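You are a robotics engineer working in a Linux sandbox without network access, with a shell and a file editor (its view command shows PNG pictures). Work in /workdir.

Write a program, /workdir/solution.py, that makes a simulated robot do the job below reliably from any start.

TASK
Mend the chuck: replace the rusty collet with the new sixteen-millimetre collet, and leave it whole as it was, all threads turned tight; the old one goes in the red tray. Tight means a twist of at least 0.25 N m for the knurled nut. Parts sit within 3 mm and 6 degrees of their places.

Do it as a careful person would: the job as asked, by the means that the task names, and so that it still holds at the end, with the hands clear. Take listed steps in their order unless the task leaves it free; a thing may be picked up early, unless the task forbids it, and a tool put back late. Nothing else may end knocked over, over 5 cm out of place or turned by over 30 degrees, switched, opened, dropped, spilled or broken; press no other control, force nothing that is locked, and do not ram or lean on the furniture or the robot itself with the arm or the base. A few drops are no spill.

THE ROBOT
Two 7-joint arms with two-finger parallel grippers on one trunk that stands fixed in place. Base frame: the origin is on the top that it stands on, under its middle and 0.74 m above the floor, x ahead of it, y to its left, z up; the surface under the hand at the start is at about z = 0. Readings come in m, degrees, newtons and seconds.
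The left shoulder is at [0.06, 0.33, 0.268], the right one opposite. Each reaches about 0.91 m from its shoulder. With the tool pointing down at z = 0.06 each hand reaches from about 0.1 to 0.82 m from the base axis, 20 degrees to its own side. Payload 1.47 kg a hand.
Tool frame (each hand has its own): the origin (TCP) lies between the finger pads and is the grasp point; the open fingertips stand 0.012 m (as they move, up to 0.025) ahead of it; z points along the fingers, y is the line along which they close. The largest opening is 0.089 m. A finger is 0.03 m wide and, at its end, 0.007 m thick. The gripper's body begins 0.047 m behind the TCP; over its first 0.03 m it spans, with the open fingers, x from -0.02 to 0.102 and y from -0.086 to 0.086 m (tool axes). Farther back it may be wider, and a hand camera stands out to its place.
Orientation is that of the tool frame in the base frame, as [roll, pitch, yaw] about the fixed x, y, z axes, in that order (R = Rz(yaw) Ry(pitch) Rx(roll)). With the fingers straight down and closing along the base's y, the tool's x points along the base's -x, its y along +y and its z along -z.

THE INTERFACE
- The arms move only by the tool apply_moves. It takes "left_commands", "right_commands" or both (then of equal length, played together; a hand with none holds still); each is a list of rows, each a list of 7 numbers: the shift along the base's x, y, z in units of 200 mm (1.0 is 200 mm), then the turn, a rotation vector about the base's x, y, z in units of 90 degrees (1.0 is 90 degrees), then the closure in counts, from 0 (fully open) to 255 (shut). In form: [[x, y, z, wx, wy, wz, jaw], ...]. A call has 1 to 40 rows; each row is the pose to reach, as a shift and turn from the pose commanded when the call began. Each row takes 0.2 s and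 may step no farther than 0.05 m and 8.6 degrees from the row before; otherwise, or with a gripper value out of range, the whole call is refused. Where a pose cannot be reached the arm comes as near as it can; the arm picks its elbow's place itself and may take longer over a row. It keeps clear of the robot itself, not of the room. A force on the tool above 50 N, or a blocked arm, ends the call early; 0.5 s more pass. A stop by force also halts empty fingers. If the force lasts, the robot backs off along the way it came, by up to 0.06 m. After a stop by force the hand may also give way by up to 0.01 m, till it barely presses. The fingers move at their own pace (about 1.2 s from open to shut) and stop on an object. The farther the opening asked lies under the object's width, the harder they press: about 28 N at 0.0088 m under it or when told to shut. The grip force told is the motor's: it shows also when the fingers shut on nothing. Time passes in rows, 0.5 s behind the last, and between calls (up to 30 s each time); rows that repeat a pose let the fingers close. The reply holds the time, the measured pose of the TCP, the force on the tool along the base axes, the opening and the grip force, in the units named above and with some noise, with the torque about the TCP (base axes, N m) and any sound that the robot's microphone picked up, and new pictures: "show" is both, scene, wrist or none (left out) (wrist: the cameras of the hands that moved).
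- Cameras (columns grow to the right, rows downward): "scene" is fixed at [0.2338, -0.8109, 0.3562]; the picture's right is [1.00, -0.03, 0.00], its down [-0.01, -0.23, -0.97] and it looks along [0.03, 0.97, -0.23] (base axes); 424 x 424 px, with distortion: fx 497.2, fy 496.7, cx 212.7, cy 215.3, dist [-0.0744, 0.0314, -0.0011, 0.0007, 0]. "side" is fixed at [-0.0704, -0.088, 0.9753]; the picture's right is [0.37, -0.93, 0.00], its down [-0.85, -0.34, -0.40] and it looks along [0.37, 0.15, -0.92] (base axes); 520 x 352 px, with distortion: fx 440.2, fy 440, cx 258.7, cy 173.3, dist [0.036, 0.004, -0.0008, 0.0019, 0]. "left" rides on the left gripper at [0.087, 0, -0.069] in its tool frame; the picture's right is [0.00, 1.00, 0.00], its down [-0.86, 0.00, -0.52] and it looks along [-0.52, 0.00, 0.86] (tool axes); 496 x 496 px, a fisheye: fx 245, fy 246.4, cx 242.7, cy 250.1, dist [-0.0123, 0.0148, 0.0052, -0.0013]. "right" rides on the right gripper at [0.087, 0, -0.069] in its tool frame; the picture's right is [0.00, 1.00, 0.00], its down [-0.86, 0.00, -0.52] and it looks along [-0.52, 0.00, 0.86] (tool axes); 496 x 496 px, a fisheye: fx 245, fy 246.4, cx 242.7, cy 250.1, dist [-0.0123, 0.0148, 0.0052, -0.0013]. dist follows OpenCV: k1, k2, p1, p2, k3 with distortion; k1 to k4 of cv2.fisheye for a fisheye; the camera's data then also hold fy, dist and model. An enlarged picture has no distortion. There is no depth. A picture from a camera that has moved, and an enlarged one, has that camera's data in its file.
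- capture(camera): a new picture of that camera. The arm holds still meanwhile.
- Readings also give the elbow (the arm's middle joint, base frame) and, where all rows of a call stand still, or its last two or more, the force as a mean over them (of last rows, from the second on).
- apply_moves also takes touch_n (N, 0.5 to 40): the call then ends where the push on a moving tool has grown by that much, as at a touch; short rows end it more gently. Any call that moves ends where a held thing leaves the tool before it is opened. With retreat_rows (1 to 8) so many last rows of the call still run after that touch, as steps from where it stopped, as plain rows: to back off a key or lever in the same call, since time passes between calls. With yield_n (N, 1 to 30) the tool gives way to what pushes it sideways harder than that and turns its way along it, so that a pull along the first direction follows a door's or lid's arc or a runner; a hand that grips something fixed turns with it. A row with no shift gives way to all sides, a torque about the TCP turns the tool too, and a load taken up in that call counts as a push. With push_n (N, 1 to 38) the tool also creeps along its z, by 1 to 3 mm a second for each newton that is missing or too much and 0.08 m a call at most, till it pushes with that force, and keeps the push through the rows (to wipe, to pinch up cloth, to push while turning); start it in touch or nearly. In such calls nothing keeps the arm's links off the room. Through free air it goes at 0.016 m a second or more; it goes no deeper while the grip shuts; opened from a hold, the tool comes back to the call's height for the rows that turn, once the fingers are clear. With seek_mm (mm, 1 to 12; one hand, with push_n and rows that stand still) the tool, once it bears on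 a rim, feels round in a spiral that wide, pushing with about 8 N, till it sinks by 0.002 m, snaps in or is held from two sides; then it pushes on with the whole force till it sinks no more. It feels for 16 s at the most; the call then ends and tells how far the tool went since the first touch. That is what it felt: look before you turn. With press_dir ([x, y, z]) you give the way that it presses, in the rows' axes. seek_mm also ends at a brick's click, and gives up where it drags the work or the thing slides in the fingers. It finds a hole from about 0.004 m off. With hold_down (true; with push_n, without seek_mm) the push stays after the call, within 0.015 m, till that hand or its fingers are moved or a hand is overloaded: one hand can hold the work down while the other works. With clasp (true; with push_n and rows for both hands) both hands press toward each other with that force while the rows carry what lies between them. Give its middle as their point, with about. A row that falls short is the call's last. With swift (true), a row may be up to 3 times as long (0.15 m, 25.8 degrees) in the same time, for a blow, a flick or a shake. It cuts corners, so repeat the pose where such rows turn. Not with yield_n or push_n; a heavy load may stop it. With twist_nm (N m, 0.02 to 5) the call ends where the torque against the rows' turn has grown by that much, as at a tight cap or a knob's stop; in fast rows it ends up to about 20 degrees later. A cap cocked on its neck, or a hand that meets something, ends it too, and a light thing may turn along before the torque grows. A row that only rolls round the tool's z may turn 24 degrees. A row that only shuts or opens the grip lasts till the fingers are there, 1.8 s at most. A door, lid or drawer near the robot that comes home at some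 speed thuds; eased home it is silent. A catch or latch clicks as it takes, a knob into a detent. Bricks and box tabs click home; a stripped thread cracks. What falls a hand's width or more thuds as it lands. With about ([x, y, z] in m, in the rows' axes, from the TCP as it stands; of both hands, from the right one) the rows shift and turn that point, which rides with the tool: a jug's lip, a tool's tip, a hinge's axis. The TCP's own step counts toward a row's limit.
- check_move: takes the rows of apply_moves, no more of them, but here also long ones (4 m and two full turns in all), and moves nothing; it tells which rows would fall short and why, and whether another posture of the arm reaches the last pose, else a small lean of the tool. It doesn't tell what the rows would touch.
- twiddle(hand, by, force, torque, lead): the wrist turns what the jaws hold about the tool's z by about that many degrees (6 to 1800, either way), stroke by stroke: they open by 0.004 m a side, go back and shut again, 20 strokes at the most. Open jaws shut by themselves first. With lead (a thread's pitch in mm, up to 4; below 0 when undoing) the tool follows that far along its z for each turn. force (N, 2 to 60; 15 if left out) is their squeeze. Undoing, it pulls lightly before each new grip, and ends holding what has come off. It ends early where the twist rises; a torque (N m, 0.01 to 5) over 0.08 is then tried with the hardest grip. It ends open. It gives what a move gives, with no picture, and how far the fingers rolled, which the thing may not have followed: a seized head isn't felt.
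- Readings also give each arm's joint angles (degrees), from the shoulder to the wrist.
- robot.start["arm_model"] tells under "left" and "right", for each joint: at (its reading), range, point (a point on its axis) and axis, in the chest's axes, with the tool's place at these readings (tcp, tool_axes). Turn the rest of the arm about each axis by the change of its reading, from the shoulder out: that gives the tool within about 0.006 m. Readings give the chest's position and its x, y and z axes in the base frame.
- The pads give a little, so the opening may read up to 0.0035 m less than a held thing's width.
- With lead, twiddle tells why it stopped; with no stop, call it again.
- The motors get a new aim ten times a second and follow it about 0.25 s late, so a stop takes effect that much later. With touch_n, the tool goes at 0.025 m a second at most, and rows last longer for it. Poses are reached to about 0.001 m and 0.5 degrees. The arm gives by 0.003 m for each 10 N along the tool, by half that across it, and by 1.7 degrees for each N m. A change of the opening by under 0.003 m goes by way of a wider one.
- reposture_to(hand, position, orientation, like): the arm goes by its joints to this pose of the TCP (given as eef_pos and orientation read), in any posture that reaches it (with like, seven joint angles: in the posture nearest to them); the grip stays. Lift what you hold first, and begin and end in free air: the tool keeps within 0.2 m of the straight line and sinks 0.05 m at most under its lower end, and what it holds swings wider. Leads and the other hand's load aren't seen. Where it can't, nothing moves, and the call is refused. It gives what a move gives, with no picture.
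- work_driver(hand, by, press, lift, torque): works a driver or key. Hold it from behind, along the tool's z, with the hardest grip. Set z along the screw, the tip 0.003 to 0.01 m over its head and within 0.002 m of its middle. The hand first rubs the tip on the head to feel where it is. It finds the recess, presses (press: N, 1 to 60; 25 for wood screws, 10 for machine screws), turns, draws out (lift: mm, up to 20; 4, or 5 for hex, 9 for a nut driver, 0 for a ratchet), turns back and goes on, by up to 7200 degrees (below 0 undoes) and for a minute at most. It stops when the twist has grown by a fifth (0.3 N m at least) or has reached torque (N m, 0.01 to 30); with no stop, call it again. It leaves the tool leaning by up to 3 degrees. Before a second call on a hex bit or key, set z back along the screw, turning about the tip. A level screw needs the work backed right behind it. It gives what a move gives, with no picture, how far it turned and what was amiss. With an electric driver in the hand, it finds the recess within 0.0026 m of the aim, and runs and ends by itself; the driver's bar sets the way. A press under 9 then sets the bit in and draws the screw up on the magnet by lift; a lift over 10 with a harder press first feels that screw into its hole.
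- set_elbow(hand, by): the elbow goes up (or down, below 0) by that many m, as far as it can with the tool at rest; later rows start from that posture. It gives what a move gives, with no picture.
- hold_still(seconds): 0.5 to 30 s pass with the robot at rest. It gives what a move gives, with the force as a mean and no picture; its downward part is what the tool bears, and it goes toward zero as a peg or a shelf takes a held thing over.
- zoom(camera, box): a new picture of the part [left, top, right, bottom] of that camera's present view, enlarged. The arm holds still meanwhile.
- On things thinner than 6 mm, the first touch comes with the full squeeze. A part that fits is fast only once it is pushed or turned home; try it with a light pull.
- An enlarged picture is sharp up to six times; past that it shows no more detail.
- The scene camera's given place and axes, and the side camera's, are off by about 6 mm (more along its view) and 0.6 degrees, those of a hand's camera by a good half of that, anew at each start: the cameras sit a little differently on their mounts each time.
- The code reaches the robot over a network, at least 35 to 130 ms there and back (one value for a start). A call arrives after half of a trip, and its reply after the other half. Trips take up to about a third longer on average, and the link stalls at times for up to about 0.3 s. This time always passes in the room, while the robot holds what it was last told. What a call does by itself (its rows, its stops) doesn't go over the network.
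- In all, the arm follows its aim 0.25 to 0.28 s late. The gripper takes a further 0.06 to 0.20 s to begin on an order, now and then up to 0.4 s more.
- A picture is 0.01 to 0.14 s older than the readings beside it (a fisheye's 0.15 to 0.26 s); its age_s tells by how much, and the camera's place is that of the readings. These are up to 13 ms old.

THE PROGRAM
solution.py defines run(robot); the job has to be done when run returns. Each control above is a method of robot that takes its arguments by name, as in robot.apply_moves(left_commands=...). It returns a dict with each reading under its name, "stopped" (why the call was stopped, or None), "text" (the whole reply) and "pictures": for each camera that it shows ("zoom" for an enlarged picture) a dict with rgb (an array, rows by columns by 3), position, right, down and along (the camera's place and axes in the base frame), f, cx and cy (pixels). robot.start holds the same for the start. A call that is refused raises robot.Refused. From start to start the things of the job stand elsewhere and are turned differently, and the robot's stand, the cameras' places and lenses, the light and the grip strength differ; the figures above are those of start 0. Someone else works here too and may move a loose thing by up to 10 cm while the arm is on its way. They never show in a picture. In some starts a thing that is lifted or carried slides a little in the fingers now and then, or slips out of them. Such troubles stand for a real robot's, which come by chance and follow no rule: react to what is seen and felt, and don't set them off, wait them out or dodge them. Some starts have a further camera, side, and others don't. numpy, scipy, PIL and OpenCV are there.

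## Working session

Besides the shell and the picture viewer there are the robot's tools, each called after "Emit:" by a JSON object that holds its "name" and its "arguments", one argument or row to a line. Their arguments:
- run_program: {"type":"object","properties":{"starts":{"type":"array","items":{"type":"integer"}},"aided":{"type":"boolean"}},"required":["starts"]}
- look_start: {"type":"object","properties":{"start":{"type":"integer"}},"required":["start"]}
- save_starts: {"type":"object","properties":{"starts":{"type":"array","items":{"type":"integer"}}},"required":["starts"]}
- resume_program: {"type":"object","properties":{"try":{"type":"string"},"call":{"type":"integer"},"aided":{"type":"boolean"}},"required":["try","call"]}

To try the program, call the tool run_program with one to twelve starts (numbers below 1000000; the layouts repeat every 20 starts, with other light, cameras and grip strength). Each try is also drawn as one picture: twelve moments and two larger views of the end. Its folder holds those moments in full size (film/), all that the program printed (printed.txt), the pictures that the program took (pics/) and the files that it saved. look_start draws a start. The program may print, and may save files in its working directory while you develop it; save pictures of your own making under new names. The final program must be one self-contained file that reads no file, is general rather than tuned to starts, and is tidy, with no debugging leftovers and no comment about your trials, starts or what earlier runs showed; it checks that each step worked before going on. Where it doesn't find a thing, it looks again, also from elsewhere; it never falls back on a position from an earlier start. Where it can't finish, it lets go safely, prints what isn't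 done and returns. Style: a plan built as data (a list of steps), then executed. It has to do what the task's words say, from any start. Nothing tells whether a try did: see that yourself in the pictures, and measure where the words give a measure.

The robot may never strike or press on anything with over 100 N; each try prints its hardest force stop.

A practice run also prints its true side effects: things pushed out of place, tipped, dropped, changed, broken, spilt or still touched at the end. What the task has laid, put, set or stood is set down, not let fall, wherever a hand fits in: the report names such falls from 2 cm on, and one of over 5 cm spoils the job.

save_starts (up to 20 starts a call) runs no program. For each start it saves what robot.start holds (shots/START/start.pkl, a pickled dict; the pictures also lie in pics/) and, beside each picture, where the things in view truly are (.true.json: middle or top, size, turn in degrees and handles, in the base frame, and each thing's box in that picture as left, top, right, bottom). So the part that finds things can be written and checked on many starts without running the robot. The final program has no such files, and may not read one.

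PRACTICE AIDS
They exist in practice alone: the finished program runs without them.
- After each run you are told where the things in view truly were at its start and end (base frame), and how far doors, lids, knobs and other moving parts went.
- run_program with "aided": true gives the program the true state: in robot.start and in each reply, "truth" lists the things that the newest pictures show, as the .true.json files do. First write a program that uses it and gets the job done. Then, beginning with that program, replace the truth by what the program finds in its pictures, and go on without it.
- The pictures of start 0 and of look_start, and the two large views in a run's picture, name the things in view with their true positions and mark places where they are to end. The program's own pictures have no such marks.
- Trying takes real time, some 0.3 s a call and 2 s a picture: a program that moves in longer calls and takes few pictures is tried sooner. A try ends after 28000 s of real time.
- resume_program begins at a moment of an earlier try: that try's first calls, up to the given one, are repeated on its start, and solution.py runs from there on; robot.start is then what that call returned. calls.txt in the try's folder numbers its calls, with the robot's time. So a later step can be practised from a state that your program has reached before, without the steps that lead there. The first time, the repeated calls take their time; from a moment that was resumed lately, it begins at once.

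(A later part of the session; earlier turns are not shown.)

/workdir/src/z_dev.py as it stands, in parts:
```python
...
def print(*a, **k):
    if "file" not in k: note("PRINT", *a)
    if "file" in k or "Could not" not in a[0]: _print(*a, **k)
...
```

```bash
cd /workdir; cat src/f_job.py
```

```text
# ---------------------------------------------------------------- the job

PITCH, STROKE = 0.0015, 270                  # of the thread; one turn of the wrist
TIGHT, PROOFS = 0.33, 3                      # a twist in N m, and how often it has to be read
PULL, LIFT = 0.012, 0.04                     # of a held part: to try whether it is free; from and over its place
PATIENCE = 700                               # seconds after which a step that keeps failing is given up
TRAVEL_HEIGHTS = (0.115, 0.15, 0.18, 0.22, 0.28, 0.35)
LOOKOUTS = (                                 # how far each arm swings towards the other for an overview
    {"left": 15, "right": 30}, {"left": 55, "right": 0}, {"left": 0, "right": 60}, {"left": -10, "right": -8})
NUT_HOLD = Hold.on(NUT, UP, Pose(None, 0, 0))


class Eye:
    """The camera on one hand."""

    def __init__(self, arm):
        self.arm = arm
        self.lens = View(arm.link.reply["pictures"][arm.side])
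        self.lens_from = arm.read("eef_pos"), arm.axes()
        self.error = np.zeros(3)     # of its mounting, in the tool frame
        self.chuck = None            # where the chuck is by this arm's readings
        self.first = None            # its first overview

    def overview(self):
        arm = self.arm
        picture = arm.link.call("capture", camera=arm.side)["pictures"][arm.side]
        view = Overview(picture, arm.axes() @ self.error, self.first and self.first.white)
        self.first = self.first or view
        for side in (-1, 1):
            finger = [(x, side * (arm.gap() / 2 + y), z) for x in (-0.016, 0.016)
                      for y, z in ((0, 0.025), (0.012, 0.025), (0, -0.04), (0.03, -0.04))]
            view.hide(arm.read("eef_pos") + np.array(finger) @ arm.axes().T)
        return view

    def close_up(self, point, size=0.1):
        """An enlarged picture of a square this wide round a point."""
        arm, (origin, axes) = self.arm, self.lens_from
        point = origin + axes @ arm.axes().T @ (point - arm.read("eef_pos"))
        side = len(self.lens.tone)
        half = np.clip(self.lens.pixels_per_metre(point) * size / 2, side / 12, side / 3)
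        middle = np.clip(self.lens.project(point), half, side - 1 - half)
        box = [int(v) for v in (*(middle - half), *(middle + half))]
        return View(arm.link.call("zoom", camera=arm.side, box=box)["pictures"]["zoom"], arm.axes() @ self.error)

    def is_collet(self, view, collet, fit):
        """Whether a fitted collet has the colour and the bore of this one."""
        return (is_rusty(view, fit, self.first.white) == (collet is OLD_COLLET)
                and (abs(fit.axis[2]) < 0.8 or has_wide_bore(view, fit)))


class Job:
    """The steps of the repair and the checks on them."""

    def __init__(self, robot):
        self.link = Link(robot)
        self.arms = self.right, self.left = Arm(self.link, "right"), Arm(self.link, "left")
        self.eyes = {arm: Eye(arm) for arm in self.arms}
        self.bench = Bench(self.arms)
        self.planner = Planner(self.bench)
        self.arm = self.right        # the one at work
        self.hold = None             # on the part in its fingers
        self.seen = {}               # where each part was last seen or left
        self.misled = {part: [] for part in (NUT, OLD_COLLET, NEW_COLLET)}       # where it was not after all

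    @property
    def eye(self):
        return self.eyes[self.arm]

    def at_chuck(self, height):
        return Place(level(self.bench.chuck, height))

    def is_upright_on_chuck(self, place, slack):
        return apart(place.middle, self.bench.chuck) < slack and angle_between(place.axis, UP) < 7

    # ------------------------------------------------------------ getting about

    def lookout(self, arm, inward, reach=0.33):
        """A pose high over the table, swung so far from straight ahead towards the other arm."""
        return Pose(arm.base + reach * unit(inward * arm.sign) + 0.42 * UP, inward * arm.sign, 0.0)

    def faults(self, arm, hold, stations, elbow_need):
        """How much room a way lacks, to firm things, to others and for the elbow, and how many poses strain the arm."""
        way = arm.through(stations, 0.02)
        centres, radii = arm.balls(way, hold.gap() if hold else WIDEST)
        if hold:
            centres, radii = np.hstack([centres, [[hold.place(pose).middle] for pose in way]]), np.r_[radii, 0.022]
        spindle_top = NUT_TOP if not hold else COLLET_TOP if hold.part is NUT else SOCKET_RIM
        lacks = [max(0.003 - room.min(), 0) for room in self.bench.clearance(arm, centres, radii, spindle_top)]
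        cramped = round(max(elbow_need - elbow_room(arm, way).min(), 0), 2)
        return *lacks, cramped, np.count_nonzero(~arm.reaches(way))

    def travel(self, goal, arm=None):
        """Go to a pose over the table by the lowest way that is clear and easy for the arm."""
        arm = arm or self.arm
        hold = self.hold if arm is self.arm else None
        if not hold:
            if arm.is_tangled():
                arm.rise()
                arm.reposture(self.lookout(arm, arm.inward(arm.pose().point)))
            arm.opening = WIDEST
        arm.centre_elbow()
        start, ways = arm.pose(), []
        if apart(start.point, goal.point) < 0.04:
            ways.append((start, goal))
        for height in TRAVEL_HEIGHTS:
            first, last = (pose.at(max(pose.point[2], height)) for pose in (start, goal))
            ways += [(first, last), (first, first._replace(lean=0), last._replace(lean=0), last)]
            ways += [(first, arm.beside_mast(end), last) for end in (first, last) if arm.inward(end.point) > 95]
        elbow_need = min(1.7 * ELBOW_STRAY, *elbow_room(arm, [start, goal]))
        stations = min(ways, key=lambda stations: self.faults(arm, hold, stations, elbow_need))
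        arm.move(*stations, goal, stride=0.025 if hold else 0.04)

    def take_over(self, arm, points):
        """Let an arm work at these points, with the other one parked out of its way."""
        other = self.left if arm is self.right else self.right
        points = points + [arm.pose().ahead(-WRIST_BACK)]
        park = max(self.lookout(other, 10), self.lookout(other, 3, 0.42),
                   key=lambda park: min(0.22, *(apart(park.point, point) for point in points)))
        if np.linalg.norm(other.pose().point - park.point) > 0.04:
            self.travel(park, other)
        self.arm = arm
        if self.eye.chuck is not None:
            self.bench.chuck = self.eye.chuck

    def turning_arm(self):
        """Put an arm to work that can turn the nut through whole strokes."""
        point = level(self.bench.chuck, NUT_TOP)
        for arm in sorted(self.arms, key=lambda arm: (apart(point, arm.base) > 0.48, arm is not self.arm)):
            ends = [Pose(point, arm.outward(point) + way * STROKE / 2, 0) for way in (-1, 1)]
            if arm.reaches(ends + [pose.backed() for pose in ends]).all():
                self.take_over(arm, [point])
                return arm
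        raise Trouble("no hand can turn the nut")

    # ------------------------------------------------------------ looking

    def measure(self, part, point, reach):
        """The best fit of a part near a point in the working hand's camera; a look-alike scores nothing."""
        view, on_chuck = self.eye.close_up(point, 0.06 + 2 * reach), self.bench.on_chuck(point)
        if on_chuck:
            home = self.at_chuck(NUT_HOME if part is NUT else COLLET_HOME).middle
            axes = [UP, -UP] + [tilted(tilt, heading) for tilt in (15, 35, 60, 85) for heading in range(0, 360, 45)]
            guesses = [Place(home + rise * UP, axis) for rise in (0, 0.006, 0.013, 0.021) for axis in axes]
            fit = fit_freely(view, part, fit_part(view, part, guesses, 0.01))
        else:
            near = np.linalg.norm(view.position - point) < 0.25          # heights cannot be told from afar
            floor = self.bench.floor(point[None])
            fit = fit_resting(view, part, point, {floor, 0.0, near * BLOCK_TOP}, reach)
            if 0.45 < fit.score / part.sure < 1.2:
                middle, axis, score = fit_propped(view, part, point, floor, reach, fit)
                if score > max(fit.score + 0.25 * part.sure, part.sure):
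                    fit = Place(middle if near else view.in_line(middle, floor + extent(part, -axis[2])), axis, score)
        note("see", part.name, fit, view, point, reach)
        printed = self.bench.off_leaflet(fit.middle) < -0.005
        if printed or part.slits and not self.eye.is_collet(view, part, fit):
            note("wrong kind")
            return fit._replace(score=0.0)
        if part is NUT and not on_chuck and not is_dark(view, fit, self.eye.first.white):
            note("pale")
            return fit._replace(score=0.75 * fit.score)
        if part.slits and on_chuck and fit.middle[2] < COLLET_HOME + 0.003 and self.is_upright_on_chuck(fit, 0.008):
            return Place(home, UP, fit.score)        # the socket centres a collet that is this deep in it
        return fit

    def recognise(self, part, point, reach=0.018):
        """The place of a part if the working hand's camera clearly shows it near a point, else None."""
        fit = self.measure(part, point, reach)
        if fit.score < part.sure:
            return None
        self.seen[part] = fit.middle
        return fit

    def look_on_chuck(self, part):
        """The place of a part if it is on the chuck, else None."""
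        arm, middle = self.arm, self.at_chuck(NUT_HOME).middle
        if apart(arm.pose().point, middle) < 0.01 and abs(arm.pose().lean) < 2:
            heading = arm.pose().heading
        else:
            heading = self.turning_arm().outward(middle)
        self.travel(Pose(level(self.bench.chuck, 0.147), heading, 0))
        return self.recognise(part, middle)

    def likely_points(self, part):
        """Points on the table where a part may be, judged from where the working hand is."""
        view, bench, near, first = self.eye.overview(), self.bench, self.seen.get(part), self.eye.first
        bench.tray = find_tray([view]) or bench.tray
        if bench.leaflet:
            view.hide(leaflet_corners(bench.leaflet, 0.05))      # a part may lie against its foot
        changes = find_changes(first, view)[:6] if np.linalg.norm(first.position - view.position) < 0.03 else []
        bench.remember(view)
        view.hide(post_corners(bench.chuck, 0.03, NUT_TOP))
        view.taken *= 1 - cv2.dilate(np.maximum(view.blue, view.red), np.ones((7, 7)))
        quality = {NUT: "black", OLD_COLLET: "rust", NEW_COLLET: "taken"}[part]
        blobs = find_blobs([view], quality, 0.018, span(part) / 2, bench.chuck if near is None else near)[:5]
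        note("points", np.round(changes, 2)[:, :2].tolist() if changes else None)
        tried = [self.seen[other] for other in self.seen if other is not part and not bench.on_chuck(self.seen[other])]
        for point in ([] if near is None or bench.on_chuck(near) else [near]) + blobs[:1] + changes + blobs[1:]:
            if all(apart(point, other) > 0.012 for other in tried):
                tried.append(point)
                yield level(point, 0.018)

    def sightings(self, part):
        """Fits of a part, first on the chuck if it may be there and then all over the table."""
        near = self.seen.get(part, self.bench.chuck)
        if part in self.seen and apart(near, self.bench.chuck) < 0.07:
            yield self.look_on_chuck(part)
        arms = sorted(self.arms, key=lambda arm: apart(near, arm.base) - 0.15 * (arm is self.arm))
        for swings, arm in product(LOOKOUTS, arms):
            pose = self.lookout(arm, swings[arm.side])
            self.take_over(arm, [pose.point])
            self.travel(pose)
            for point in self.likely_points(part):
                yield self.measure(part, point, 0.024)

    def find(self, part):
        """The place of a part: the first sure one, else the likeliest; a very clear fit outweighs all weak ones."""
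        def trust(fit):
            return fit.score * 0.8 ** sum(apart(fit.middle, point) < 0.03 for point in self.misled[part])

        fits, best = [], None
        for fit in self.sightings(part):
            if fit and fit.score > 0.72 * part.sure:
                fits.append(fit)
                best = max([fit for fit in fits if fit.score > 1.3 * part.sure] or fits, key=trust)
                if trust(best) > part.sure:
                    break
        if not best:
            raise Trouble(f"the {part.name} is nowhere to be seen")
        self.seen[part] = best.middle
        return best

    def look_in_hand(self):
        """Measure how the held part sits now, for it may have slid or swung between the pads."""
        hold, axes, tcp = self.hold, self.arm.axes(), self.arm.read("eef_pos")
        part, place = hold.part, hold.place(self.arm.pose())
        view, waist = self.eye.close_up(place.middle, 0.09), place.middle + part.waist * place.axis
        swings = Rotation.from_rotvec(np.outer(range(-90, 91, 6), axes[:, 1]), degrees=True).apply(place.axis)
        guesses = [Place(waist - part.waist * axis, axis) for axis in swings]
        moved = fit_part(view, part, guesses, 0.012, axes.T[::2], axes.T[1:2])
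        moved, kept = (fit_part(view, part, [guess], 0.001, axes.T) for guess in (moved, place))
        fit = moved if moved.score > 1.12 * kept.score else kept
        note("in hand", part.name, fit, view, place.middle, place.axis, round(kept.score, 2), round(moved.score, 2))
        if fit.score > part.sure:
            self.hold = hold._replace(offset=axes.T @ (fit.middle - tcp), slant=axes.T @ fit.axis)

    def tray_has_moved(self):
        tray = find_tray([self.eye.overview()])
        note("tray", self.bench.tray, tray)
        if tray and apart(tray.point, self.bench.tray.point) > 0.025:
            self.bench.tray = tray
            return True
        return False

    # ------------------------------------------------------------ holding

    def holds(self):
        return self.hold and self.hold.fills(self.arm.gap())

    def close(self, hold):
        gap = self.arm.set_fingers(0.0)
        note("gap", gap, self.arm.read("gripper_force"), self.arm.read("ft_force"))
        if not hold.fills(gap):
            raise Trouble(f"the fingers closed to {gap:.3f} m, not on the {hold.part.name}")

    def reach_for(self, pose, hold):
        """Bring the fingers round a part, giving up at an early touch."""
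        arm = self.arm
        arm.opening = hold.opening
        arm.move(pose.backed())
        if not arm.feel(pose.point - arm.pose().point, 4):
            arm.settle(pose)
        elif np.linalg.norm(pose.point - arm.pose().point) > 0.009:
            raise Trouble("the fingers met something on the way in")

    def pick(self, pose, hold):
        """Grip a part and lift it gently."""
        self.planner.failed.append(pose)
        self.reach_for(pose, hold)
< truncated lines 281-297 >
...:
                raise Trouble(f"the {part.name} cannot be set down as it is held")
            goal = stance.place
            self.take_over(arm, [goal.middle, stance.pose.ahead(-WRIST_BACK)])
            self.travel(self.hold.pose(stance.pose, goal.middle).shifted(LIFT * UP))
            if not self.holds():
                raise Trouble(f"the {part.name} has left the fingers")
            self.look_in_hand()
            swung = angle_between(slant, self.hold.slant) > 6
            if not swung and not (self.bench.in_tray(goal.middle) and self.tray_has_moved()):
                lean = stance.pose.lean - np.degrees(np.cross(self.hold.slant, stance.hold.slant)[1])
                return self.hold.pose(stance.pose._replace(lean=lean), goal.middle), goal
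        raise Trouble(f"the {part.name} does not keep still in the fingers")

    def put(self, goals):
        """Set the held part down at one of the goals, and tell which."""
        arm, part = self.arm, self.hold.part
        pose, goal = self.carry(goals)
        arm.move(pose.shifted(LIFT * UP), stride=0.02)
        touched = any(arm.feel(pose.point + z * UP - arm.pose().point, 4) for z in (0.012, -0.008, -0.04))
        note("lower", arm.pose().point - pose.point, arm.pose().lean, arm.read("ft_force"))
        self.bench.taken[cells_near(goal.middle, 0.025)] = 1
        if not self.holds():
            raise Trouble(f"the {part.name} has left the fingers")
        if not touched or arm.pose().point[2] > pose.point[2] + 0.011:
            raise Trouble(f"the {part.name} did not come to rest where it should")
        self.release()
        return goal

    def release(self):
        arm = self.arm
        if self.hold:
            self.seen[self.hold.part] = self.hold.place(arm.pose()).middle
        self.hold = None
        arm.set_fingers(min(arm.gap() + SLACK, WIDEST))
        arm.move(arm.pose().backed(), stride=0.02)

    def bring(self, part, place, goals):
        """Take a part to one of the goals, standing it up or handing it over on the table if need be."""
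        for _ in range(8):
            self.bench.mind_clutter(place.middle)
            move = self.planner.next_move(part, place, goals(), self.arm)
            if not move:
                self.misled[part].append(place.middle)
                raise Trouble(f"no hand gets at the {part.name}")
            _, arm, grip, goal = move
            final = any(np.array_equal(goal.middle, end.middle) for end in goals())
            note("move", arm.side, grip.pose, goal, final)
            self.planner.failed.append(grip.pose)        # unless the hand gets there and sees the part
            self.take_over(arm, [place.middle, goal.middle, grip.pose.ahead(-WRIST_BACK)])
            self.travel(grip.pose.backed())
            planned, place = place, self.recognise(part, place.middle) or self.recognise(part, place.middle, 0.035)
            if not place:
                self.misled[part].append(planned.middle)
                raise Trouble(f"the {part.name} is no longer where it was")
            self.planner.failed.pop()
            if apart(place.middle, planned.middle) < 0.012 and angle_between(place.axis, planned.axis) < 12:
                turn = wrap(bearing(place.axis) - bearing(planned.axis)) if lies(place) else 0
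                pose = grip.pose._replace(heading=grip.pose.heading + turn)
                hold = grip.hold.kept_over(grip.floor, pose, place.middle)
                self.pick(hold.pose(pose, place.middle), hold)
                place = self.put(goals if final else lambda: [goal])
                if final:
                    return
        raise Trouble(f"the {part.name} does not stay as it is put")

    def set_aside(self):
        """Set the held part down on bare table, upright if it can be."""
        arm, part, slant = self.arm, self.hold.part, self.hold.slant
        self.bench.mind_clutter(self.bench.chuck)
        for axes in ([UP], resting_axes(part, 45)):
            stances = self.planner.stances(arm, part, self.planner.spare_places(part, axes, 4, 0.05), slant)
            if stances:
                return self.put(lambda: [stances[0].place])
        raise Trouble(f"there is no room for the {part.name}")

    def let_go(self):
        """Get out of a trouble with empty hands."""
        arm = self.arm
        try:
            if self.holds() and not arm.feel(PULL * arm.way_up(), 12):
                self.set_aside()
        except Trouble as trouble:
            print(f"Could not set the part aside: {trouble}.")
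        for _ in range(3):
            if not self.holds() or arm.feel(-0.12 * UP, 4):
                break
        if self.hold or arm.pose().point[2] < 0.14:
            self.release()

    # ------------------------------------------------------------ the thread

    def round_nut(self, height, turn):
        """The pose for gripping the nut on the chuck, turned so far from the arm's own direction."""
        middle = self.at_chuck(height).middle
        return NUT_HOLD.pose(Pose(middle, self.arm.outward(middle) + turn, 0), middle)

    def grip_nut(self, height, turn):
        pose = self.round_nut(height, turn)
        self.travel(pose.backed())
        self.reach_for(pose, NUT_HOLD)
        self.close(NUT_HOLD)

    def regrip_nut(self, height, turn):
        """Let the nut go, turn the hand and grip it again."""
        arm, pose = self.arm, self.round_nut(height, turn)
        arm.set_fingers(NUT_HOLD.opening)
        arm.roll(turn - wrap(arm.pose().heading - arm.outward(pose.point)))
        arm.settle(pose)
        self.close(NUT_HOLD)

    def nut_comes_off(self):
        """Whether a light pull lifts the gripped nut."""
        if not self.arm.feel(PULL * UP, 7):
            self.hold = NUT_HOLD
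        return self.hold

    def unscrew(self, place):
        """Turn the nut back until it is free."""
        arm, height = self.turning_arm(), place.middle[2]
        if self.is_home(place, 0, NUT_LOOSE - 0.002):
            self.grip_nut(height, -STROKE / 2)
        else:
            self.grip_nut(height, 0)
            if self.nut_comes_off():
                return
            if arm.roll(-STROKE / 2, twist_nm=0.2):      # caught on the thread's start, it must first be run on
                self.regrip_nut(height, -STROKE / 2)
        for _ in range(10):
            rise = np.clip(NUT_LOOSE - height, 0, PITCH * STROKE / 360)
            arm.roll(STROKE, rise)
            note("stroke", arm.read("ft_force"), arm.read("moment")[2], arm.link.reply["stopped"])
            height += rise
            if rise < 0.001 and self.nut_comes_off():
                return
            self.regrip_nut(height, -STROKE / 2)
        raise Trouble("the nut does not come off its thread")

    # ------------------------------------------------------------ the steps

    def survey(self):
        for arm in self.arms:
            arm.rise()
        bench = self.bench
        for swings in LOOKOUTS:
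            for arm in sorted(self.arms, key=lambda arm: swings[arm.side]):
                arm.reposture(self.lookout(arm, swings[arm.side]))
            views = [self.eyes[arm].overview() for arm in self.arms]
            bench.leaflet = bench.leaflet or find_leaflet(views)
            bench.tray = bench.tray or find_tray(views)
            for view in views[::-1]:
                bench.remember(view)
            for point in find_chuck(views)[:3] if bench.chuck is None else ():
                guess = Place(level(point, NUT_HOME))
                view = self.eyes[min(self.arms, key=lambda arm: apart(arm.pose().point, point))].close_up(guess.middle)
                fit = fit_part(view, NUT, [guess], 0.02)
                note("chuck", "nut", fit, view)
                if fit.score > NUT.sure:
                    bench.chuck = level(fit.middle)
                    break
            if bench.chuck is not None and bench.tray and bench.leaflet:
                break
        if bench.chuck is None or not bench.tray:
            raise Trouble("the chuck or the tray is nowhere to be seen")
        self.seen[NUT] = self.seen[OLD_COLLET] = bench.chuck
        bench.mind_clutter(bench.chuck)

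    def calibrate(self):
        """Measure the chuck's axis and each camera's mounting error by looking at the nut from three sides."""
        for arm in (self.left, self.right):
            eye, guess = self.eyes[arm], self.at_chuck(NUT_HOME)
            rounds = [[Pose(level(guess.middle, 0.147), arm.outward(guess.middle) + turn, lean)
                       for turn in (spread, 0, -spread)] for lean, spread in ((0, 100), (10, 60), (20, 45))]
            poses = next((poses for poses in rounds if arm.reaches(poses).all()), None)
            if eye.chuck is not None or not poses:
                continue
            self.take_over(arm, [guess.middle])
            equations, measured = [], []
            for pose in poses:
                self.travel(pose)
                view = eye.close_up(guess.middle)
                fit = fit_freely(view, NUT, fit_part(view, NUT, [guess], 0.018), NO_TURN)
                note("calibrate", "nut", fit, view)
                equations.append(np.c_[np.eye(3)[:, :2], -arm.axes()])
                measured.append(fit.middle - NUT_HOME * UP)
            equations, measured = np.vstack(equations), np.hstack(measured)
            solution = np.linalg.lstsq(equations, measured, rcond=None)[0]
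            note("calibrated", solution, np.abs(equations @ solution - measured).max())
            if np.abs(equations @ solution - measured).max() > 0.0015:
                raise Trouble("the pictures of the chuck disagree")
            self.bench.chuck = eye.chuck = level(solution)
            eye.error = solution[2:]
            eye.first.position += self.lookout(arm, LOOKOUTS[0][arm.side]).axes() @ eye.error

    def find_new_collet(self):
        self.bench.fixtures = self.bench.taken_but_for(self.find(NEW_COLLET).middle)

    def take_nut_off(self):
        place = self.find(NUT)
        if self.bench.on_chuck(place.middle):
            self.unscrew(place)
            self.set_aside()

    def chuck_is_open(self):
        return self.look_on_chuck(OLD_COLLET)

    def tray_places(self):
        tray = self.bench.tray
        axes = [UP, -UP] + [tilted(OLD_COLLET.lying, tray.yaw + turn) for turn in range(0, 360, 90)]
        return [resting(OLD_COLLET, level(tray.point, TRAY_FLOOR), axis) for axis in axes]

    def scrap_old_collet(self):
        place = self.find(OLD_COLLET)
        if not self.bench.in_tray(place.middle):
            self.bring(OLD_COLLET, place, self.tray_places)

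    def old_collet_in_tray(self):
        return self.bench.in_tray(self.find(OLD_COLLET).middle)

    def is_home(self, place, low, high):
        """Whether a place is on the chuck's axis and between two heights."""
        return place and self.is_upright_on_chuck(place, 0.0028) and low < place.middle[2] < high

    def seat_new_collet(self):
        place = self.find(NEW_COLLET)
        if not self.is_home(place, COLLET_HOME - 0.002, COLLET_HOME + 0.002):
            self.bring(NEW_COLLET, place, lambda: [self.at_chuck(COLLET_HOME)])

    def new_collet_seated(self):
        return self.is_home(self.look_on_chuck(NEW_COLLET), COLLET_HOME - 0.002, COLLET_HOME + 0.002)

    def put_nut_on(self):
        place = self.find(NUT)
        if not self.bench.on_chuck(place.middle) or angle_between(place.axis, UP) > 20:
            self.bring(NUT, place, lambda: [self.at_chuck(NUT_LOOSE)])
        self.turning_arm()
        self.grip_nut(NUT_LOOSE + 0.001, 0)
        self.regrip_nut(NUT_LOOSE + 0.001, 90)
        self.release()

    def nut_is_on(self):
        return self.is_home(self.look_on_chuck(NUT), NUT_HOME - 0.003, NUT_LOOSE + 0.002)

    def screw_nut_tight(self):
        arm, height, proofs = self.turning_arm(), self.seen[NUT][2], 0
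        self.grip_nut(height, STROKE / 2)
        for _ in range(10):
            heading, fall = arm.pose().heading, np.clip(height - NUT_HOME, 0, PITCH * STROKE / 360)
            stopped = arm.roll(-STROKE, -fall, 22.5 if height > NUT_HOME + 0.002 else 9, twist_nm=0.12)
            turned = (heading - arm.pose().heading + 20) % 360 - 20
            note("stroke", turned, arm.read("ft_force"), arm.read("moment")[2], stopped)
            height -= fall * turned / STROKE
            for _ in np.arange(turned, STROKE, 3) if stopped else ():
                arm.roll(-3)
                twist = abs(arm.read("moment")[2])
                note("twist", twist)
                proofs += twist >= TIGHT
                if proofs == PROOFS:
                    print(f"The nut is turned tight with {twist:.2f} N m.")
                    return self.release()
            self.regrip_nut(height, STROKE / 2)
        raise Trouble("the nut does not get tight")

    def nut_is_home(self):
        return self.is_home(self.look_on_chuck(NUT), NUT_HOME - 0.003, NUT_HOME + 0.0022)

    def withdraw(self):
        self.travel(self.lookout(self.arm, self.arm.inward(self.bench.chuck) - 20))

    def hands_are_clear(self):
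        return all(arm.pose().point[2] > LEAFLET_TOP + FINGER_TIP for arm in self.arms)


Step = namedtuple("Step", "what act check attempts")

PLAN = [
    Step("find the chuck and the tray", Job.survey, None, 2),
    Step("measure the chuck with both hands' cameras", Job.calibrate, None, 3),
    Step("find the new collet", Job.find_new_collet, None, 2),
    Step("unscrew the nut and set it aside", Job.take_nut_off, Job.chuck_is_open, 8),
    Step("put the rusty collet in the red tray", Job.scrap_old_collet, Job.old_collet_in_tray, 20),
    Step("seat the new collet in the chuck", Job.seat_new_collet, Job.new_collet_seated, 20),
    Step("put the nut on its thread", Job.put_nut_on, Job.nut_is_on, 20),
    Step("turn the nut tight", Job.screw_nut_tight, Job.nut_is_home, 3),
    Step("take the hands clear", Job.withdraw, Job.hands_are_clear, 2),
]


def carry_out(job, step):
    """Do a step until its check holds; tells whether it did."""
    deadline = job.link.reply["time"] + PATIENCE
    for _ in range(step.attempts):
        try:
            note("step", step.what)
            step.act(job)
            if step.check is None or step.check(job):
                return True
            print(f"Could not {step.what}: it does not look right.")
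        except Trouble as trouble:
            print(f"Could not {step.what}: {trouble}.")
            try:
                job.let_go()
            except Trouble as worse:
                print(f"Could not let go: {worse}.")
        if job.link.knocks > 2 or job.link.reply["time"] > deadline:
            break
    return False


def run(robot):
    job = Job(robot)
    for number, step in enumerate(PLAN):
        if not carry_out(job, step):
            job.arm.rise()
            print("Not done: " + "; ".join(step.what for step in PLAN[number:]) + ".")
            return
    print("The chuck is mended.")
```

```bash
cd /workdir; cmp solution.py old/final_073.py && echo same; sed -n 275,300p src/f_job.py; cut -c1-200 runs/074_start189/calls.txt | sed -n 50,214p
```

```text
same
            raise Trouble("the fingers met something on the way in")

    def pick(self, pose, hold):
        """Grip a part and lift it gently."""
        self.planner.failed.append(pose)
        self.reach_for(pose, hold)
        self.close(hold)
        self.planner.failed.pop()
        self.hold = hold._replace(offset=hold.offset + [1, 0, 1] * ((pose.point - self.arm.pose().point) @ pose.axes()))
        self.lift(PULL)

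    def lift(self, height):
        if self.arm.feel(height * self.arm.way_up(), 12):
            raise Trouble(f"the {self.hold.part.name} does not come along: {self.link.reply['stopped']}")

    def carry(self, goals):
        """Take the held part to over one of the goals; gives the pose that sets it down there, and the goal."""
        arm, part = self.arm, self.hold.part
        self.lift(LIFT - PULL)
        for _ in range(4):
            slant = self.hold.slant
            stance = next(iter(self.planner.stances(arm, part, goals(), slant)), None)
            if not stance:
                raise Trouble(f"the {part.name} cannot be set down as it is held")
            goal = stance.place
            self.take_over(arm, [goal.middle, stance.pose.ahead(-WRIST_BACK)])
50 94.5 s apply_moves
51 95.4 s apply_moves
52 97.3 s apply_moves
53 100.3 s apply_moves
54 101.9 s apply_moves
55 105.0 s apply_moves
56 106.0 s apply_moves
57 107.9 s apply_moves
58 110.9 s apply_moves
59 112.3 s apply_moves
60 114.7 s apply_moves
61 118.4 s apply_moves
62 119.5 s apply_moves
63 120.9 s apply_moves
64 125.2 s apply_moves
65 126.6 s apply_moves
66 126.6 s capture
67 127.0 s zoom
68 127.2 s zoom
69 130.8 s apply_moves
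70 130.8 s zoom
71 132.7 s apply_moves
72 132.7 s zoom
73 135.0 s apply_moves
74 135.1 s zoom
75 137.0 s apply_moves
76 140.0 s apply_moves
77 141.3 s apply_moves
78 142.7 s apply_moves
79 144.9 s apply_moves
80 149.8 s apply_moves
81 149.8 s zoom
82 150.2 s capture
83 151.2 s apply_moves
84 153.4 s apply_moves
85 155.0 s apply_moves
86 156.2 s apply_moves
87 157.6 s apply_moves
88 160.6 s apply_moves
89 160.6 s capture
90 161.0 s zoom
91 163.2 s apply_moves
92 163.3 s capture
93 163.7 s zoom
94 167.4 s apply_moves
95 167.5 s zoom
96 169.4 s apply_moves
97 172.5 s apply_moves
98 173.5 s apply_moves
99 174.4 s apply_moves
100 175.8 s apply_moves
101 177.2 s apply_moves
102 178.2 s apply_moves
103 179.4 s apply_moves
104 180.8 s apply_moves
105 183.8 s apply_moves
106 183.8 s capture
107 184.2 s zoom
108 187.9 s apply_moves
109 188.0 s zoom
110 189.8 s apply_moves
111 192.8 s apply_moves
112 193.8 s apply_moves
113 194.8 s apply_moves
114 196.1 s apply_moves
115 197.5 s apply_moves
116 199.7 s apply_moves
117 204.0 s apply_moves
118 204.0 s zoom
119 205.3 s apply_moves
120 207.4 s apply_moves
121 209.2 s apply_moves
122 210.3 s apply_moves
123 211.7 s apply_moves
124 213.3 s apply_moves
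125 213.4 s zoom
126 217.3 s apply_moves
127 218.7 s apply_moves
128 218.8 s capture
129 219.2 s zoom
130 222.9 s apply_moves
131 223.0 s zoom
132 224.2 s apply_moves
133 227.2 s apply_moves
134 229.1 s apply_moves
135 230.4 s apply_moves
136 232.6 s apply_moves
137 233.5 s set_elbow
138 235.8 s apply_moves
139 236.9 s apply_moves
140 238.3 s apply_moves
141 239.4 s set_elbow
142 243.0 s apply_moves
143 243.1 s capture
144 243.5 s zoom
145 243.7 s zoom
146 249.3 s apply_moves
147 249.4 s zoom
148 250.5 s apply_moves
149 253.4 s apply_moves
150 254.4 s apply_moves
151 255.4 s apply_moves
152 260.9 s apply_moves
153 262.3 s apply_moves
154 264.5 s apply_moves
155 269.4 s apply_moves
156 272.9 s apply_moves
157 273.0 s zoom
158 274.1 s apply_moves
159 276.2 s apply_moves
160 278.0 s apply_moves
161 279.1 s apply_moves
162 280.5 s apply_moves
163 281.4 s set_elbow
164 285.8 s apply_moves
165 286.8 s apply_moves
166 289.8 s apply_moves
167 290.7 s apply_moves
168 291.7 s apply_moves
169 293.6 s apply_moves
170 294.8 s apply_moves
171 296.1 s apply_moves
172 297.1 s apply_moves
173 298.1 s apply_moves
174 300.0 s apply_moves
175 301.6 s apply_moves
176 303.0 s apply_moves
177 304.4 s apply_moves
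178 304.4 s zoom
179 307.2 s apply_moves
180 308.2 s apply_moves
181 311.2 s apply_moves
182 313.1 s apply_moves
183 316.1 s apply_moves
184 317.7 s apply_moves
185 320.6 s apply_moves
186 321.6 s apply_moves
187 322.6 s apply_moves
188 324.5 s apply_moves
189 327.5 s apply_moves
190 328.7 s apply_moves
191 331.7 s apply_moves
192 332.6 s apply_moves
193 334.5 s apply_moves
194 338.3 s apply_moves
195 340.6 s apply_moves
196 343.8 s apply_moves
197 344.8 s apply_moves
198 345.8 s apply_moves
199 347.9 s apply_moves
200 354.4 s apply_moves
201 355.6 s apply_moves
202 358.8 s apply_moves
203 359.7 s apply_moves
204 361.6 s apply_moves
205 362.6 s apply_moves
206 363.4 s apply_moves
207 364.2 s apply_moves
208 365.0 s apply_moves
209 365.7 s apply_moves
210 366.9 s apply_moves
211 368.3 s apply_moves
212 370.1 s apply_moves
213 370.1 s zoom
214 374.1 s apply_moves
```

View /workdir/runs/074_start189/film.png

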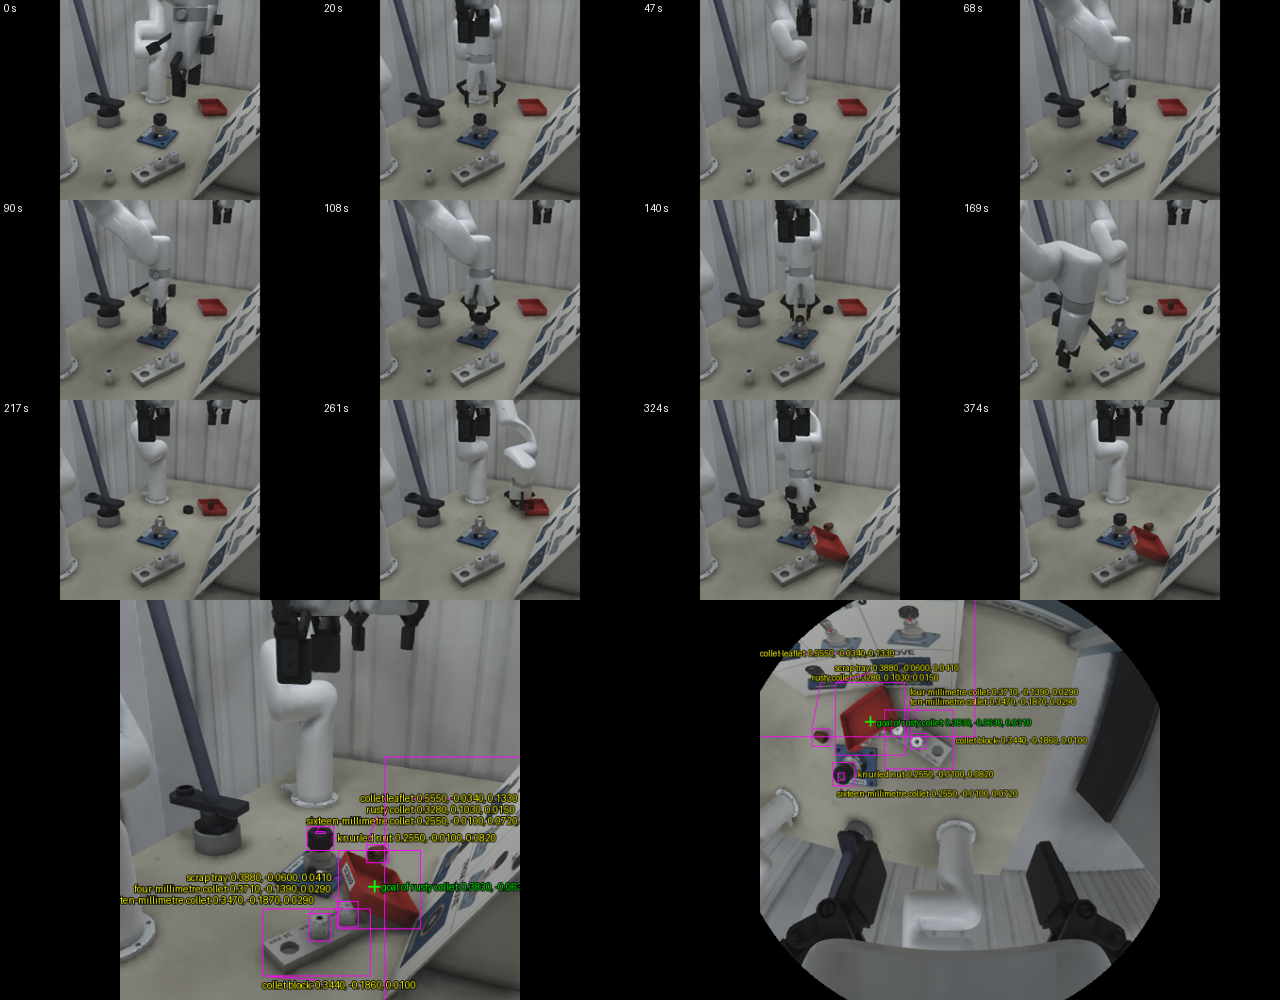

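```bash
cd /workdir; ls runs/074_start189/pics | grep png | tail -14; python3 -c "
from PIL import Image
import glob
fs=sorted(glob.glob('runs/074_start189/pics/*.png'))[-9:-1]
W=400
im=Image.new('RGB',(W*4,W*2))
for i,f in enumerate(fs):
    im.paste(Image.open(f).convert('RGB').resize((W,W)),((i%4)*W,(i//4)*W))
im.save('/tmp/m189.png'); print(fs)
"; cat src/e_bench.py
```

```text
132_zoom.png
134_zoom.png
145_zoom.png
152_zoom.png
156_left.png
157_zoom.png
159_zoom.png
173_left.png
174_zoom.png
175_zoom.png
177_zoom.png
188_zoom.png
211_zoom.png
250_zoom.png
['runs/074_start189/pics/157_zoom.png', 'runs/074_start189/pics/159_zoom.png', 'runs/074_start189/pics/173_left.png', 'runs/074_start189/pics/174_zoom.png', 'runs/074_start189/pics/175_zoom.png', 'runs/074_start189/pics/177_zoom.png', 'runs/074_start189/pics/188_zoom.png', 'runs/074_start189/pics/211_zoom.png']

# ---------------------------------------------------------------- what stands in the way

NUT_HOME, NUT_LOOSE, COLLET_HOME = 0.083, 0.087, 0.0715         # heights of their middles on the chuck
SOCKET_RIM, COLLET_TOP, NUT_TOP = 0.078, 0.092, 0.101
PLATE_RADIUS, PLATE_TOP, TRAY_FLOOR, BLOCK_TOP, CLUTTER_TOP = 0.078, 0.01, 0.004, 0.02, 0.05
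FLANGE_POST, SPINDLE_RADIUS = (0.042, 0.042), 0.026             # a post is a radius and a top
MAST_POSTS = (((0.0, 0.0), 0.045, 0.1), ((0.05, 0.0), 0.035, 0.11),
              *(((x, 0.0), 0.03, 1.0) for x in (-0.01, -0.045, -0.08)))
OWN_COLUMN, OTHER_COLUMN = (0.068, 0.35), (0.11, 0.7)
FENCE = ((0, 0.58), (90, 0.48), (135, 0.21), (180, 0.0), (270, 0.55), (315, 0.57))     # bearing and distance
FENCE_TO_WALL = 0.11                                            # at the least
ELBOW_ROOM, ELBOW_STRAY = 0.025, 0.045                          # inside the fence; from where it is planned


def prism_distance(aside, above):
    """The distance from an upright prism, given how far a point is beside it and over it."""
    return np.hypot(np.maximum(aside, 0), np.maximum(above, 0)) + np.minimum(np.maximum(aside, above), 0)


def beside_box(points, placed, half):
    along, across = ((points - placed.point) @ unit(placed.yaw + turn) for turn in (0, 90))
    return prism_distance(np.abs(along) - half[0], np.abs(across) - half[1])


def signed_distance(taken):
    return CELL * (ndimage.distance_transform_edt(~taken) - ndimage.distance_transform_edt(taken))


def cells_near(point, radius):
    return apart(GRID, point) < radius


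def read_plan(plan, points):
    return ndimage.map_coordinates(plan, np.moveaxis(points - GRID[0, 0], -1, 0)[:2] / CELL, order=1, mode="nearest")


def elbow_room(arm, poses):
    """For each pose, how much farther the arm's elbow may swing out to its side."""
    return dict(FENCE)[180 + 90 * arm.sign] - ELBOW_ROOM + arm.sign * arm.elbows(poses)[:, 1]


class Bench:
    """Where the things on the table were last seen."""

    def __init__(self, arms):
        self.arms = arms
        self.chuck = self.leaflet = self.tray = None
        self.taken = np.full(GRID.shape[:2], 0.5, np.float32)    # 0 bare table, 1 not, 0.5 never seen
        self.fixtures = np.zeros_like(self.taken)                # the same for what is no part of the job
        self.clutter = self.bare = np.ones_like(self.taken)      # distance from unknown things; from the unseen too

    def on_chuck(self, point):
        return apart(point, self.chuck) < SPINDLE_RADIUS and point[2] > 0.06

    def in_tray(self, point):
        return beside_box(point, self.tray, TRAY_HALF) < -0.004 and point[2] < TRAY_TOP

    def off_leaflet(self, points):
        """How far points are outside the leaflet's easel."""
        if not self.leaflet:
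            return np.ones(points.shape[:-1])
        heights, depths = points[..., 2], (points - self.leaflet.point) @ unit(self.leaflet.yaw + 90) + LEAFLET_HALF[1]
        before = (LEAFLET_SLOPE * heights - depths) / np.hypot(1, LEAFLET_SLOPE)
        return np.maximum(before, prism_distance(beside_box(points, self.leaflet, LEAFLET_HALF), heights - LEAFLET_TOP))

    def floor(self, points):
        """The highest of the levels under some points."""
        if (apart(points, self.chuck) < PLATE_RADIUS + 0.008).any():
            return PLATE_TOP
        return TRAY_FLOOR if (beside_box(points, self.tray, TRAY_HALF) < 0).any() else 0.0

    def remember(self, view):
        """Note where a picture shows bare table, and hide the big known things in it."""
        for point, radius, top in [*MAST_POSTS, *((arm.base, *OWN_COLUMN) for arm in self.arms)]:
            view.hide(post_corners(point, radius, min(top, 0.3)))
        if self.leaflet:
            view.hide(leaflet_corners(self.leaflet), 5)
        seen = view.sample(view.open, GRID + 0.02 * UP) > 0.99
        self.taken[seen] = view.sample(view.taken, GRID + 0.02 * UP)[seen]

    def taken_but_for(self, point):
        return ndimage.median_filter(self.taken * ~cells_near(point, 0.038), 7)

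    def mind_clutter(self, except_at):
        """Count what is not bare table as low clutter, but for the known things and the part at a point."""
        taken = self.taken_but_for(except_at)
        known = cells_near(self.chuck, 0.09) | (beside_box(GRID, self.tray, TRAY_HALF) < 0.025)
        self.bare = signed_distance(taken > 0.4)
        self.clutter = signed_distance((np.maximum(taken, self.fixtures) > 0.6) & ~known)

    def clearance(self, arm, centres, radii, spindle_top):
        """How far each row of balls on an arm stays from what it must not touch, and from what it should not."""
        posts = [*MAST_POSTS, (self.chuck, *FLANGE_POST), (self.chuck, SPINDLE_RADIUS, spindle_top),
                 *((other.base, *(OWN_COLUMN if other is arm else OTHER_COLUMN)) for other in self.arms)]
        heights = centres[..., 2]
        fixed = [prism_distance(apart(centres, point) - radius, heights - top) for point, radius, top in posts]
        walls = np.abs(beside_box(centres, self.tray, TRAY_HALF) + 0.002) - 0.002
        loose = np.minimum(prism_distance(walls, heights - TRAY_TOP), self.off_leaflet(centres) - 0.008)
        brushed = loose + 0.014 * (heights < 0.045)      # fingertips may brush what gives way
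        clutter = prism_distance(read_plan(self.clutter, centres), heights - CLUTTER_TOP)
        room = [limit + FENCE_TO_WALL - centres @ unit(way) for way, limit in FENCE]
        return [(np.min(things, axis=0) - radii).min(1) for things in ([*fixed, brushed], [loose, clutter, *room])]

    def bare_spots(self):
        """Points before the robot with bare table all round, the roomy ones near the chuck first."""
        points = np.array(list(product(np.arange(0.14, 0.55, 0.02), np.arange(-0.36, 0.37, 0.02), [0.0])))
        room = np.minimum.reduce([
            np.minimum(read_plan(self.bare, points), 0.085),
            apart(points, self.chuck) - PLATE_RADIUS,
            beside_box(points, self.tray, TRAY_HALF),
            self.off_leaflet(points) - 0.02])
        order = np.argsort(0.25 * apart(points, self.chuck) - room)
        return points[order[room[order] > 0.05]]


# ---------------------------------------------------------------- how to hold a part

FINGER_TIP, FINGER_HALF, PAD = 0.0245, 0.015, 0.0153     # ahead of and beside the TCP
LEANS, DODGING_LEANS = range(-63, 36, 7), range(-35, 36, 7)
SLACK, ASIDE = 0.014, 0.01           # of the open fingers round a part; of a grip that dodges a neighbour
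ALIKE = np.cos(np.radians(4))        # of two directions in which a part may be held
DETOUR = 0.06                        # the cost of setting a part down on the way


class Hold(namedtuple("Hold", "part offset slant opening")):
    """How a part sits between the fingers (its middle and axis in the tool frame), and how far they open for it."""

    @classmethod
    def on(cls, part, axis, pose):
        """The hold on a part's waist; the pads turn its axis along them or across them."""
        slant = pose.axes().T @ axis
        opening = span(part, slant[1]) + SLACK
        diagonal = span(part, 1) / np.hypot(span(part, 1), span(part))
        slant = slant * ([0, 1, 0] if abs(slant[1]) > diagonal else [1, 0, 1])
        slant /= np.linalg.norm(slant)
        return cls(part, np.array([0, 0, PAD]) - part.waist * slant * [1, 0, 1], slant, opening)

    def gap(self):
        return span(self.part, self.slant[1])

    def fills(self, gap):
        """Whether fingers that stand so far apart can have the part between them, at its waist or its taper."""
        return -0.006 < gap - self.gap() < 0.004

    def place(self, pose):
        return Place(pose.point + pose.axes() @ self.offset, pose.axes() @ self.slant)

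    def pose(self, like, middle):
        """The pose, turned like another, that has the part's middle at a point."""
        return like._replace(point=middle - like.axes() @ self.offset)

    def kept_over(self, floor, like, middle):
        """This hold, shifted if need be so that the fingertips stay over a floor."""
        up = like.axes()[2]
        tips = self.pose(like, middle).point[2] - FINGER_TIP * abs(up[2]) - FINGER_HALF * abs(up[0])
        return self._replace(offset=self.offset - max(floor + 0.0012 - tips, 0) * up)


# One way of holding a part at a place, with the level that the fingertips must stay over.
Stance = namedtuple("Stance", "cost pose hold place floor")
Move = namedtuple("Move", "cost arm grip goal")


class Planner:
    """Chooses arms, grips and places to set a part down. Costs stand for tight room and strain."""

    def __init__(self, bench):
        self.bench = bench
        self.failed = []         # poses of grips that did not take

    def tightness(self, arm, stances):
        """For each stance how tight the room is round it and on its way in; infinite where there is none."""
        poses, clearance = [stance.pose for stance in stances], self.bench.clearance
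        tops = np.array([[0.0 if self.bench.on_chuck(stance.place.middle) else NUT_TOP] for stance in stances])
        centres, radii = arm.balls(poses, [stance.hold.opening for stance in stances])
        firm, soft = clearance(arm, centres, radii, tops)
        firm_back, soft_back = clearance(arm, *arm.balls([pose.backed() for pose in poses], WIDEST), tops)
        free = (firm > -0.003) & (firm_back > 0.004)
        for way, limit in FENCE:         # walls may stand beyond it
            out = centres @ unit(way)
            free &= out[:, WRIST] < np.maximum(limit, out[:, TIPS].mean(1) + 0.02)
        lacks = 0.02 - np.minimum(firm, firm_back), 0.015 - np.minimum(soft, soft_back)
        return np.where(free, np.maximum(lacks, 0).sum(0), np.inf)

    def ways_to_hold(self, arm, part, place, dodge):
        """All stances at a place, square on the part's waist or dodging aside or askew, with their strain."""
        middle, axis = place.middle, place.axis
        outward, reach = arm.outward(middle), apart(middle, arm.base)
        support = SOCKET_RIM if part.slits and self.bench.on_chuck(middle) else middle[2] - extent(part, -axis[2])
        headings = outward + np.arange(-135, 136, 15)
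        if lies(place):
            headings = bearing(axis) + np.arange(0, 360, 22.5 if dodge else 90)
        for heading in headings if reach < 0.7 else ():
            across = unit(heading + 90)
            if 0.45 < abs(axis @ across) < 0.95 and not dodge:
                continue
            skew = dodge * np.sin(2 * np.arcsin(np.clip(axis @ across, -1, 1))) ** 2
            fingers = middle + np.outer((-0.5, 0.5), across) * (span(part, axis @ across) + SLACK)
            floor = max(support, self.bench.floor(fingers))
            failed = [old.ahead(PAD) for old in self.failed if abs(wrap(2 * (old.heading - heading))) < 40]
            asides = -ASIDE, 0.0, ASIDE, 1.6 * part.waist * axis @ unit(heading)
            for lean, aside in product(DODGING_LEANS, asides) if dodge else product(LEANS, [0.0]):
                pose = Pose(middle, heading, lean)
                plain = Hold.on(part, axis, pose)
                hold = plain._replace(offset=plain.offset + aside * unit(heading) @ pose.axes())
                hold = hold.kept_over(floor, pose, middle)
                pose = hold.pose(pose, middle)
                doubt = sum(0.1 * np.exp(-(apart(pose.ahead(PAD), old) / 0.012) ** 2) for old in failed)
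                strain = (4e-5 * abs(wrap(heading - outward)) + 4e-4 * abs(lean) + 0.1 * max(reach - 0.5, 0)
                          + 0.5 * np.linalg.norm(hold.offset - plain.offset) + 0.006 * abs(hold.slant[1]))
                if pose.ahead(-WRIST_BACK)[1] > max(abs(arm.base[1]), middle[1] + WRIST_BACK / 2):
                    strain += 2 * DETOUR     # a wrist swung out to the left throws the elbow towards the fence
                yield Stance(strain + doubt + 0.04 * skew, pose, hold, place, floor)

    def stances(self, arm, part, places, slant=None, dodge=False):
        """For each place and slant the best stance that an arm reaches clear of things; the best first."""
        stances = [stance for place in places for stance in self.ways_to_hold(arm, part, place, dodge)
                   if slant is None or stance.hold.slant @ slant > ALIKE]
        if stances:
            stances = [stance._replace(cost=stance.cost + tight)
                       for stance, tight in zip(stances, self.tightness(arm, stances)) if tight < np.inf]
        if stances:
            poses, backed = zip(*((stance.pose, stance.pose.backed()) for stance in stances))
            rooms = elbow_room(arm, [pose.at(0.16) for pose in backed])
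            stances = [stance._replace(cost=stance.cost + 0.5 * max(ELBOW_STRAY - room, 0))
                       for stance, room in zip(stances, rooms)]
            stances = compress(stances, arm.reaches(poses) & arm.reaches(backed) & (rooms > 0))
        best = {}
        for stance in sorted(stances, key=lambda stance: stance.cost):
            best.setdefault((id(stance.place), *stance.hold.slant.round(2)), stance)
        return list(best.values())

    def spare_places(self, part, axes, count, spacing):
        """Places on bare table, spread apart, that are easy for the arms."""
        points = []
        for point in self.bench.bare_spots():
            if (all(apart(point, arm.base) > 0.22 for arm in self.bench.arms)
                    and all(apart(point, other) > spacing for other in points)):
                points.append(point)
        return [resting(part, point, axis) for point in points[:count] for axis in axes]

    def next_move(self, part, start, goals, arm_at_work):
        """The first move of the best way to one of the goals, by places on the table if need be; else None."""
        def stances_at(places, dodge=False):
            return {arm: self.stances(arm, part, places, dodge=dodge) for arm in self.bench.arms}

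        grips, puts = stances_at([start]), stances_at(goals)
        moves = moves_between(grips, puts)
        if not any(move.cost < DETOUR for move in moves):
            places = self.spare_places(part, resting_axes(part, 45), 6, 0.1)
            stops, dodges = stances_at(places), stances_at([start] if lies(start) else [], dodge=True)
            for _ in range(3):
                onward, puts = puts, {arm: [] for arm in stops}
                for place in places:
                    here = {arm: [stance for stance in stops[arm] if stance.place is place] for arm in stops}
                    rest = min((move.cost for move in moves_between(here, onward)), default=None)
                    for arm in here if rest is not None else ():
                        puts[arm] += [stance._replace(cost=stance.cost + DETOUR + rest) for stance in here[arm]]
                lying = {arm: [stance for stance in puts[arm] if lies(stance.place)] for arm in puts}
                moves += moves_between(grips, puts) + moves_between(dodges, lying)
        return min(moves, key=lambda move: move.cost - 0.008 * (move.arm is arm_at_work), default=None)


def moves_between(grips, puts):
    """For each arm the best pair of a grip and a stance for setting down that hold the part alike."""
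    moves = []
    for arm in (arm for arm in grips if grips[arm] and puts[arm]):
        costs, slants = ([np.array([read(stance) for stance in stances[arm]]) for stances in (grips, puts)]
                         for read in (lambda stance: stance.cost, lambda stance: stance.hold.slant))
        table = np.where(slants[0] @ slants[1].T > ALIKE, np.add.outer(*costs), np.inf)
        if table.min() < np.inf:
            first, second = np.unravel_index(table.argmin(), table.shape)
            grip, put = grips[arm][first], puts[arm][second]
            hold = grip.hold.kept_over(put.floor, put.pose, put.place.middle)
            grip = grip._replace(hold=hold, pose=hold.pose(grip.pose, grip.place.middle))
            moves.append(Move(table.min(), arm, grip, put.place))
    return moves
```

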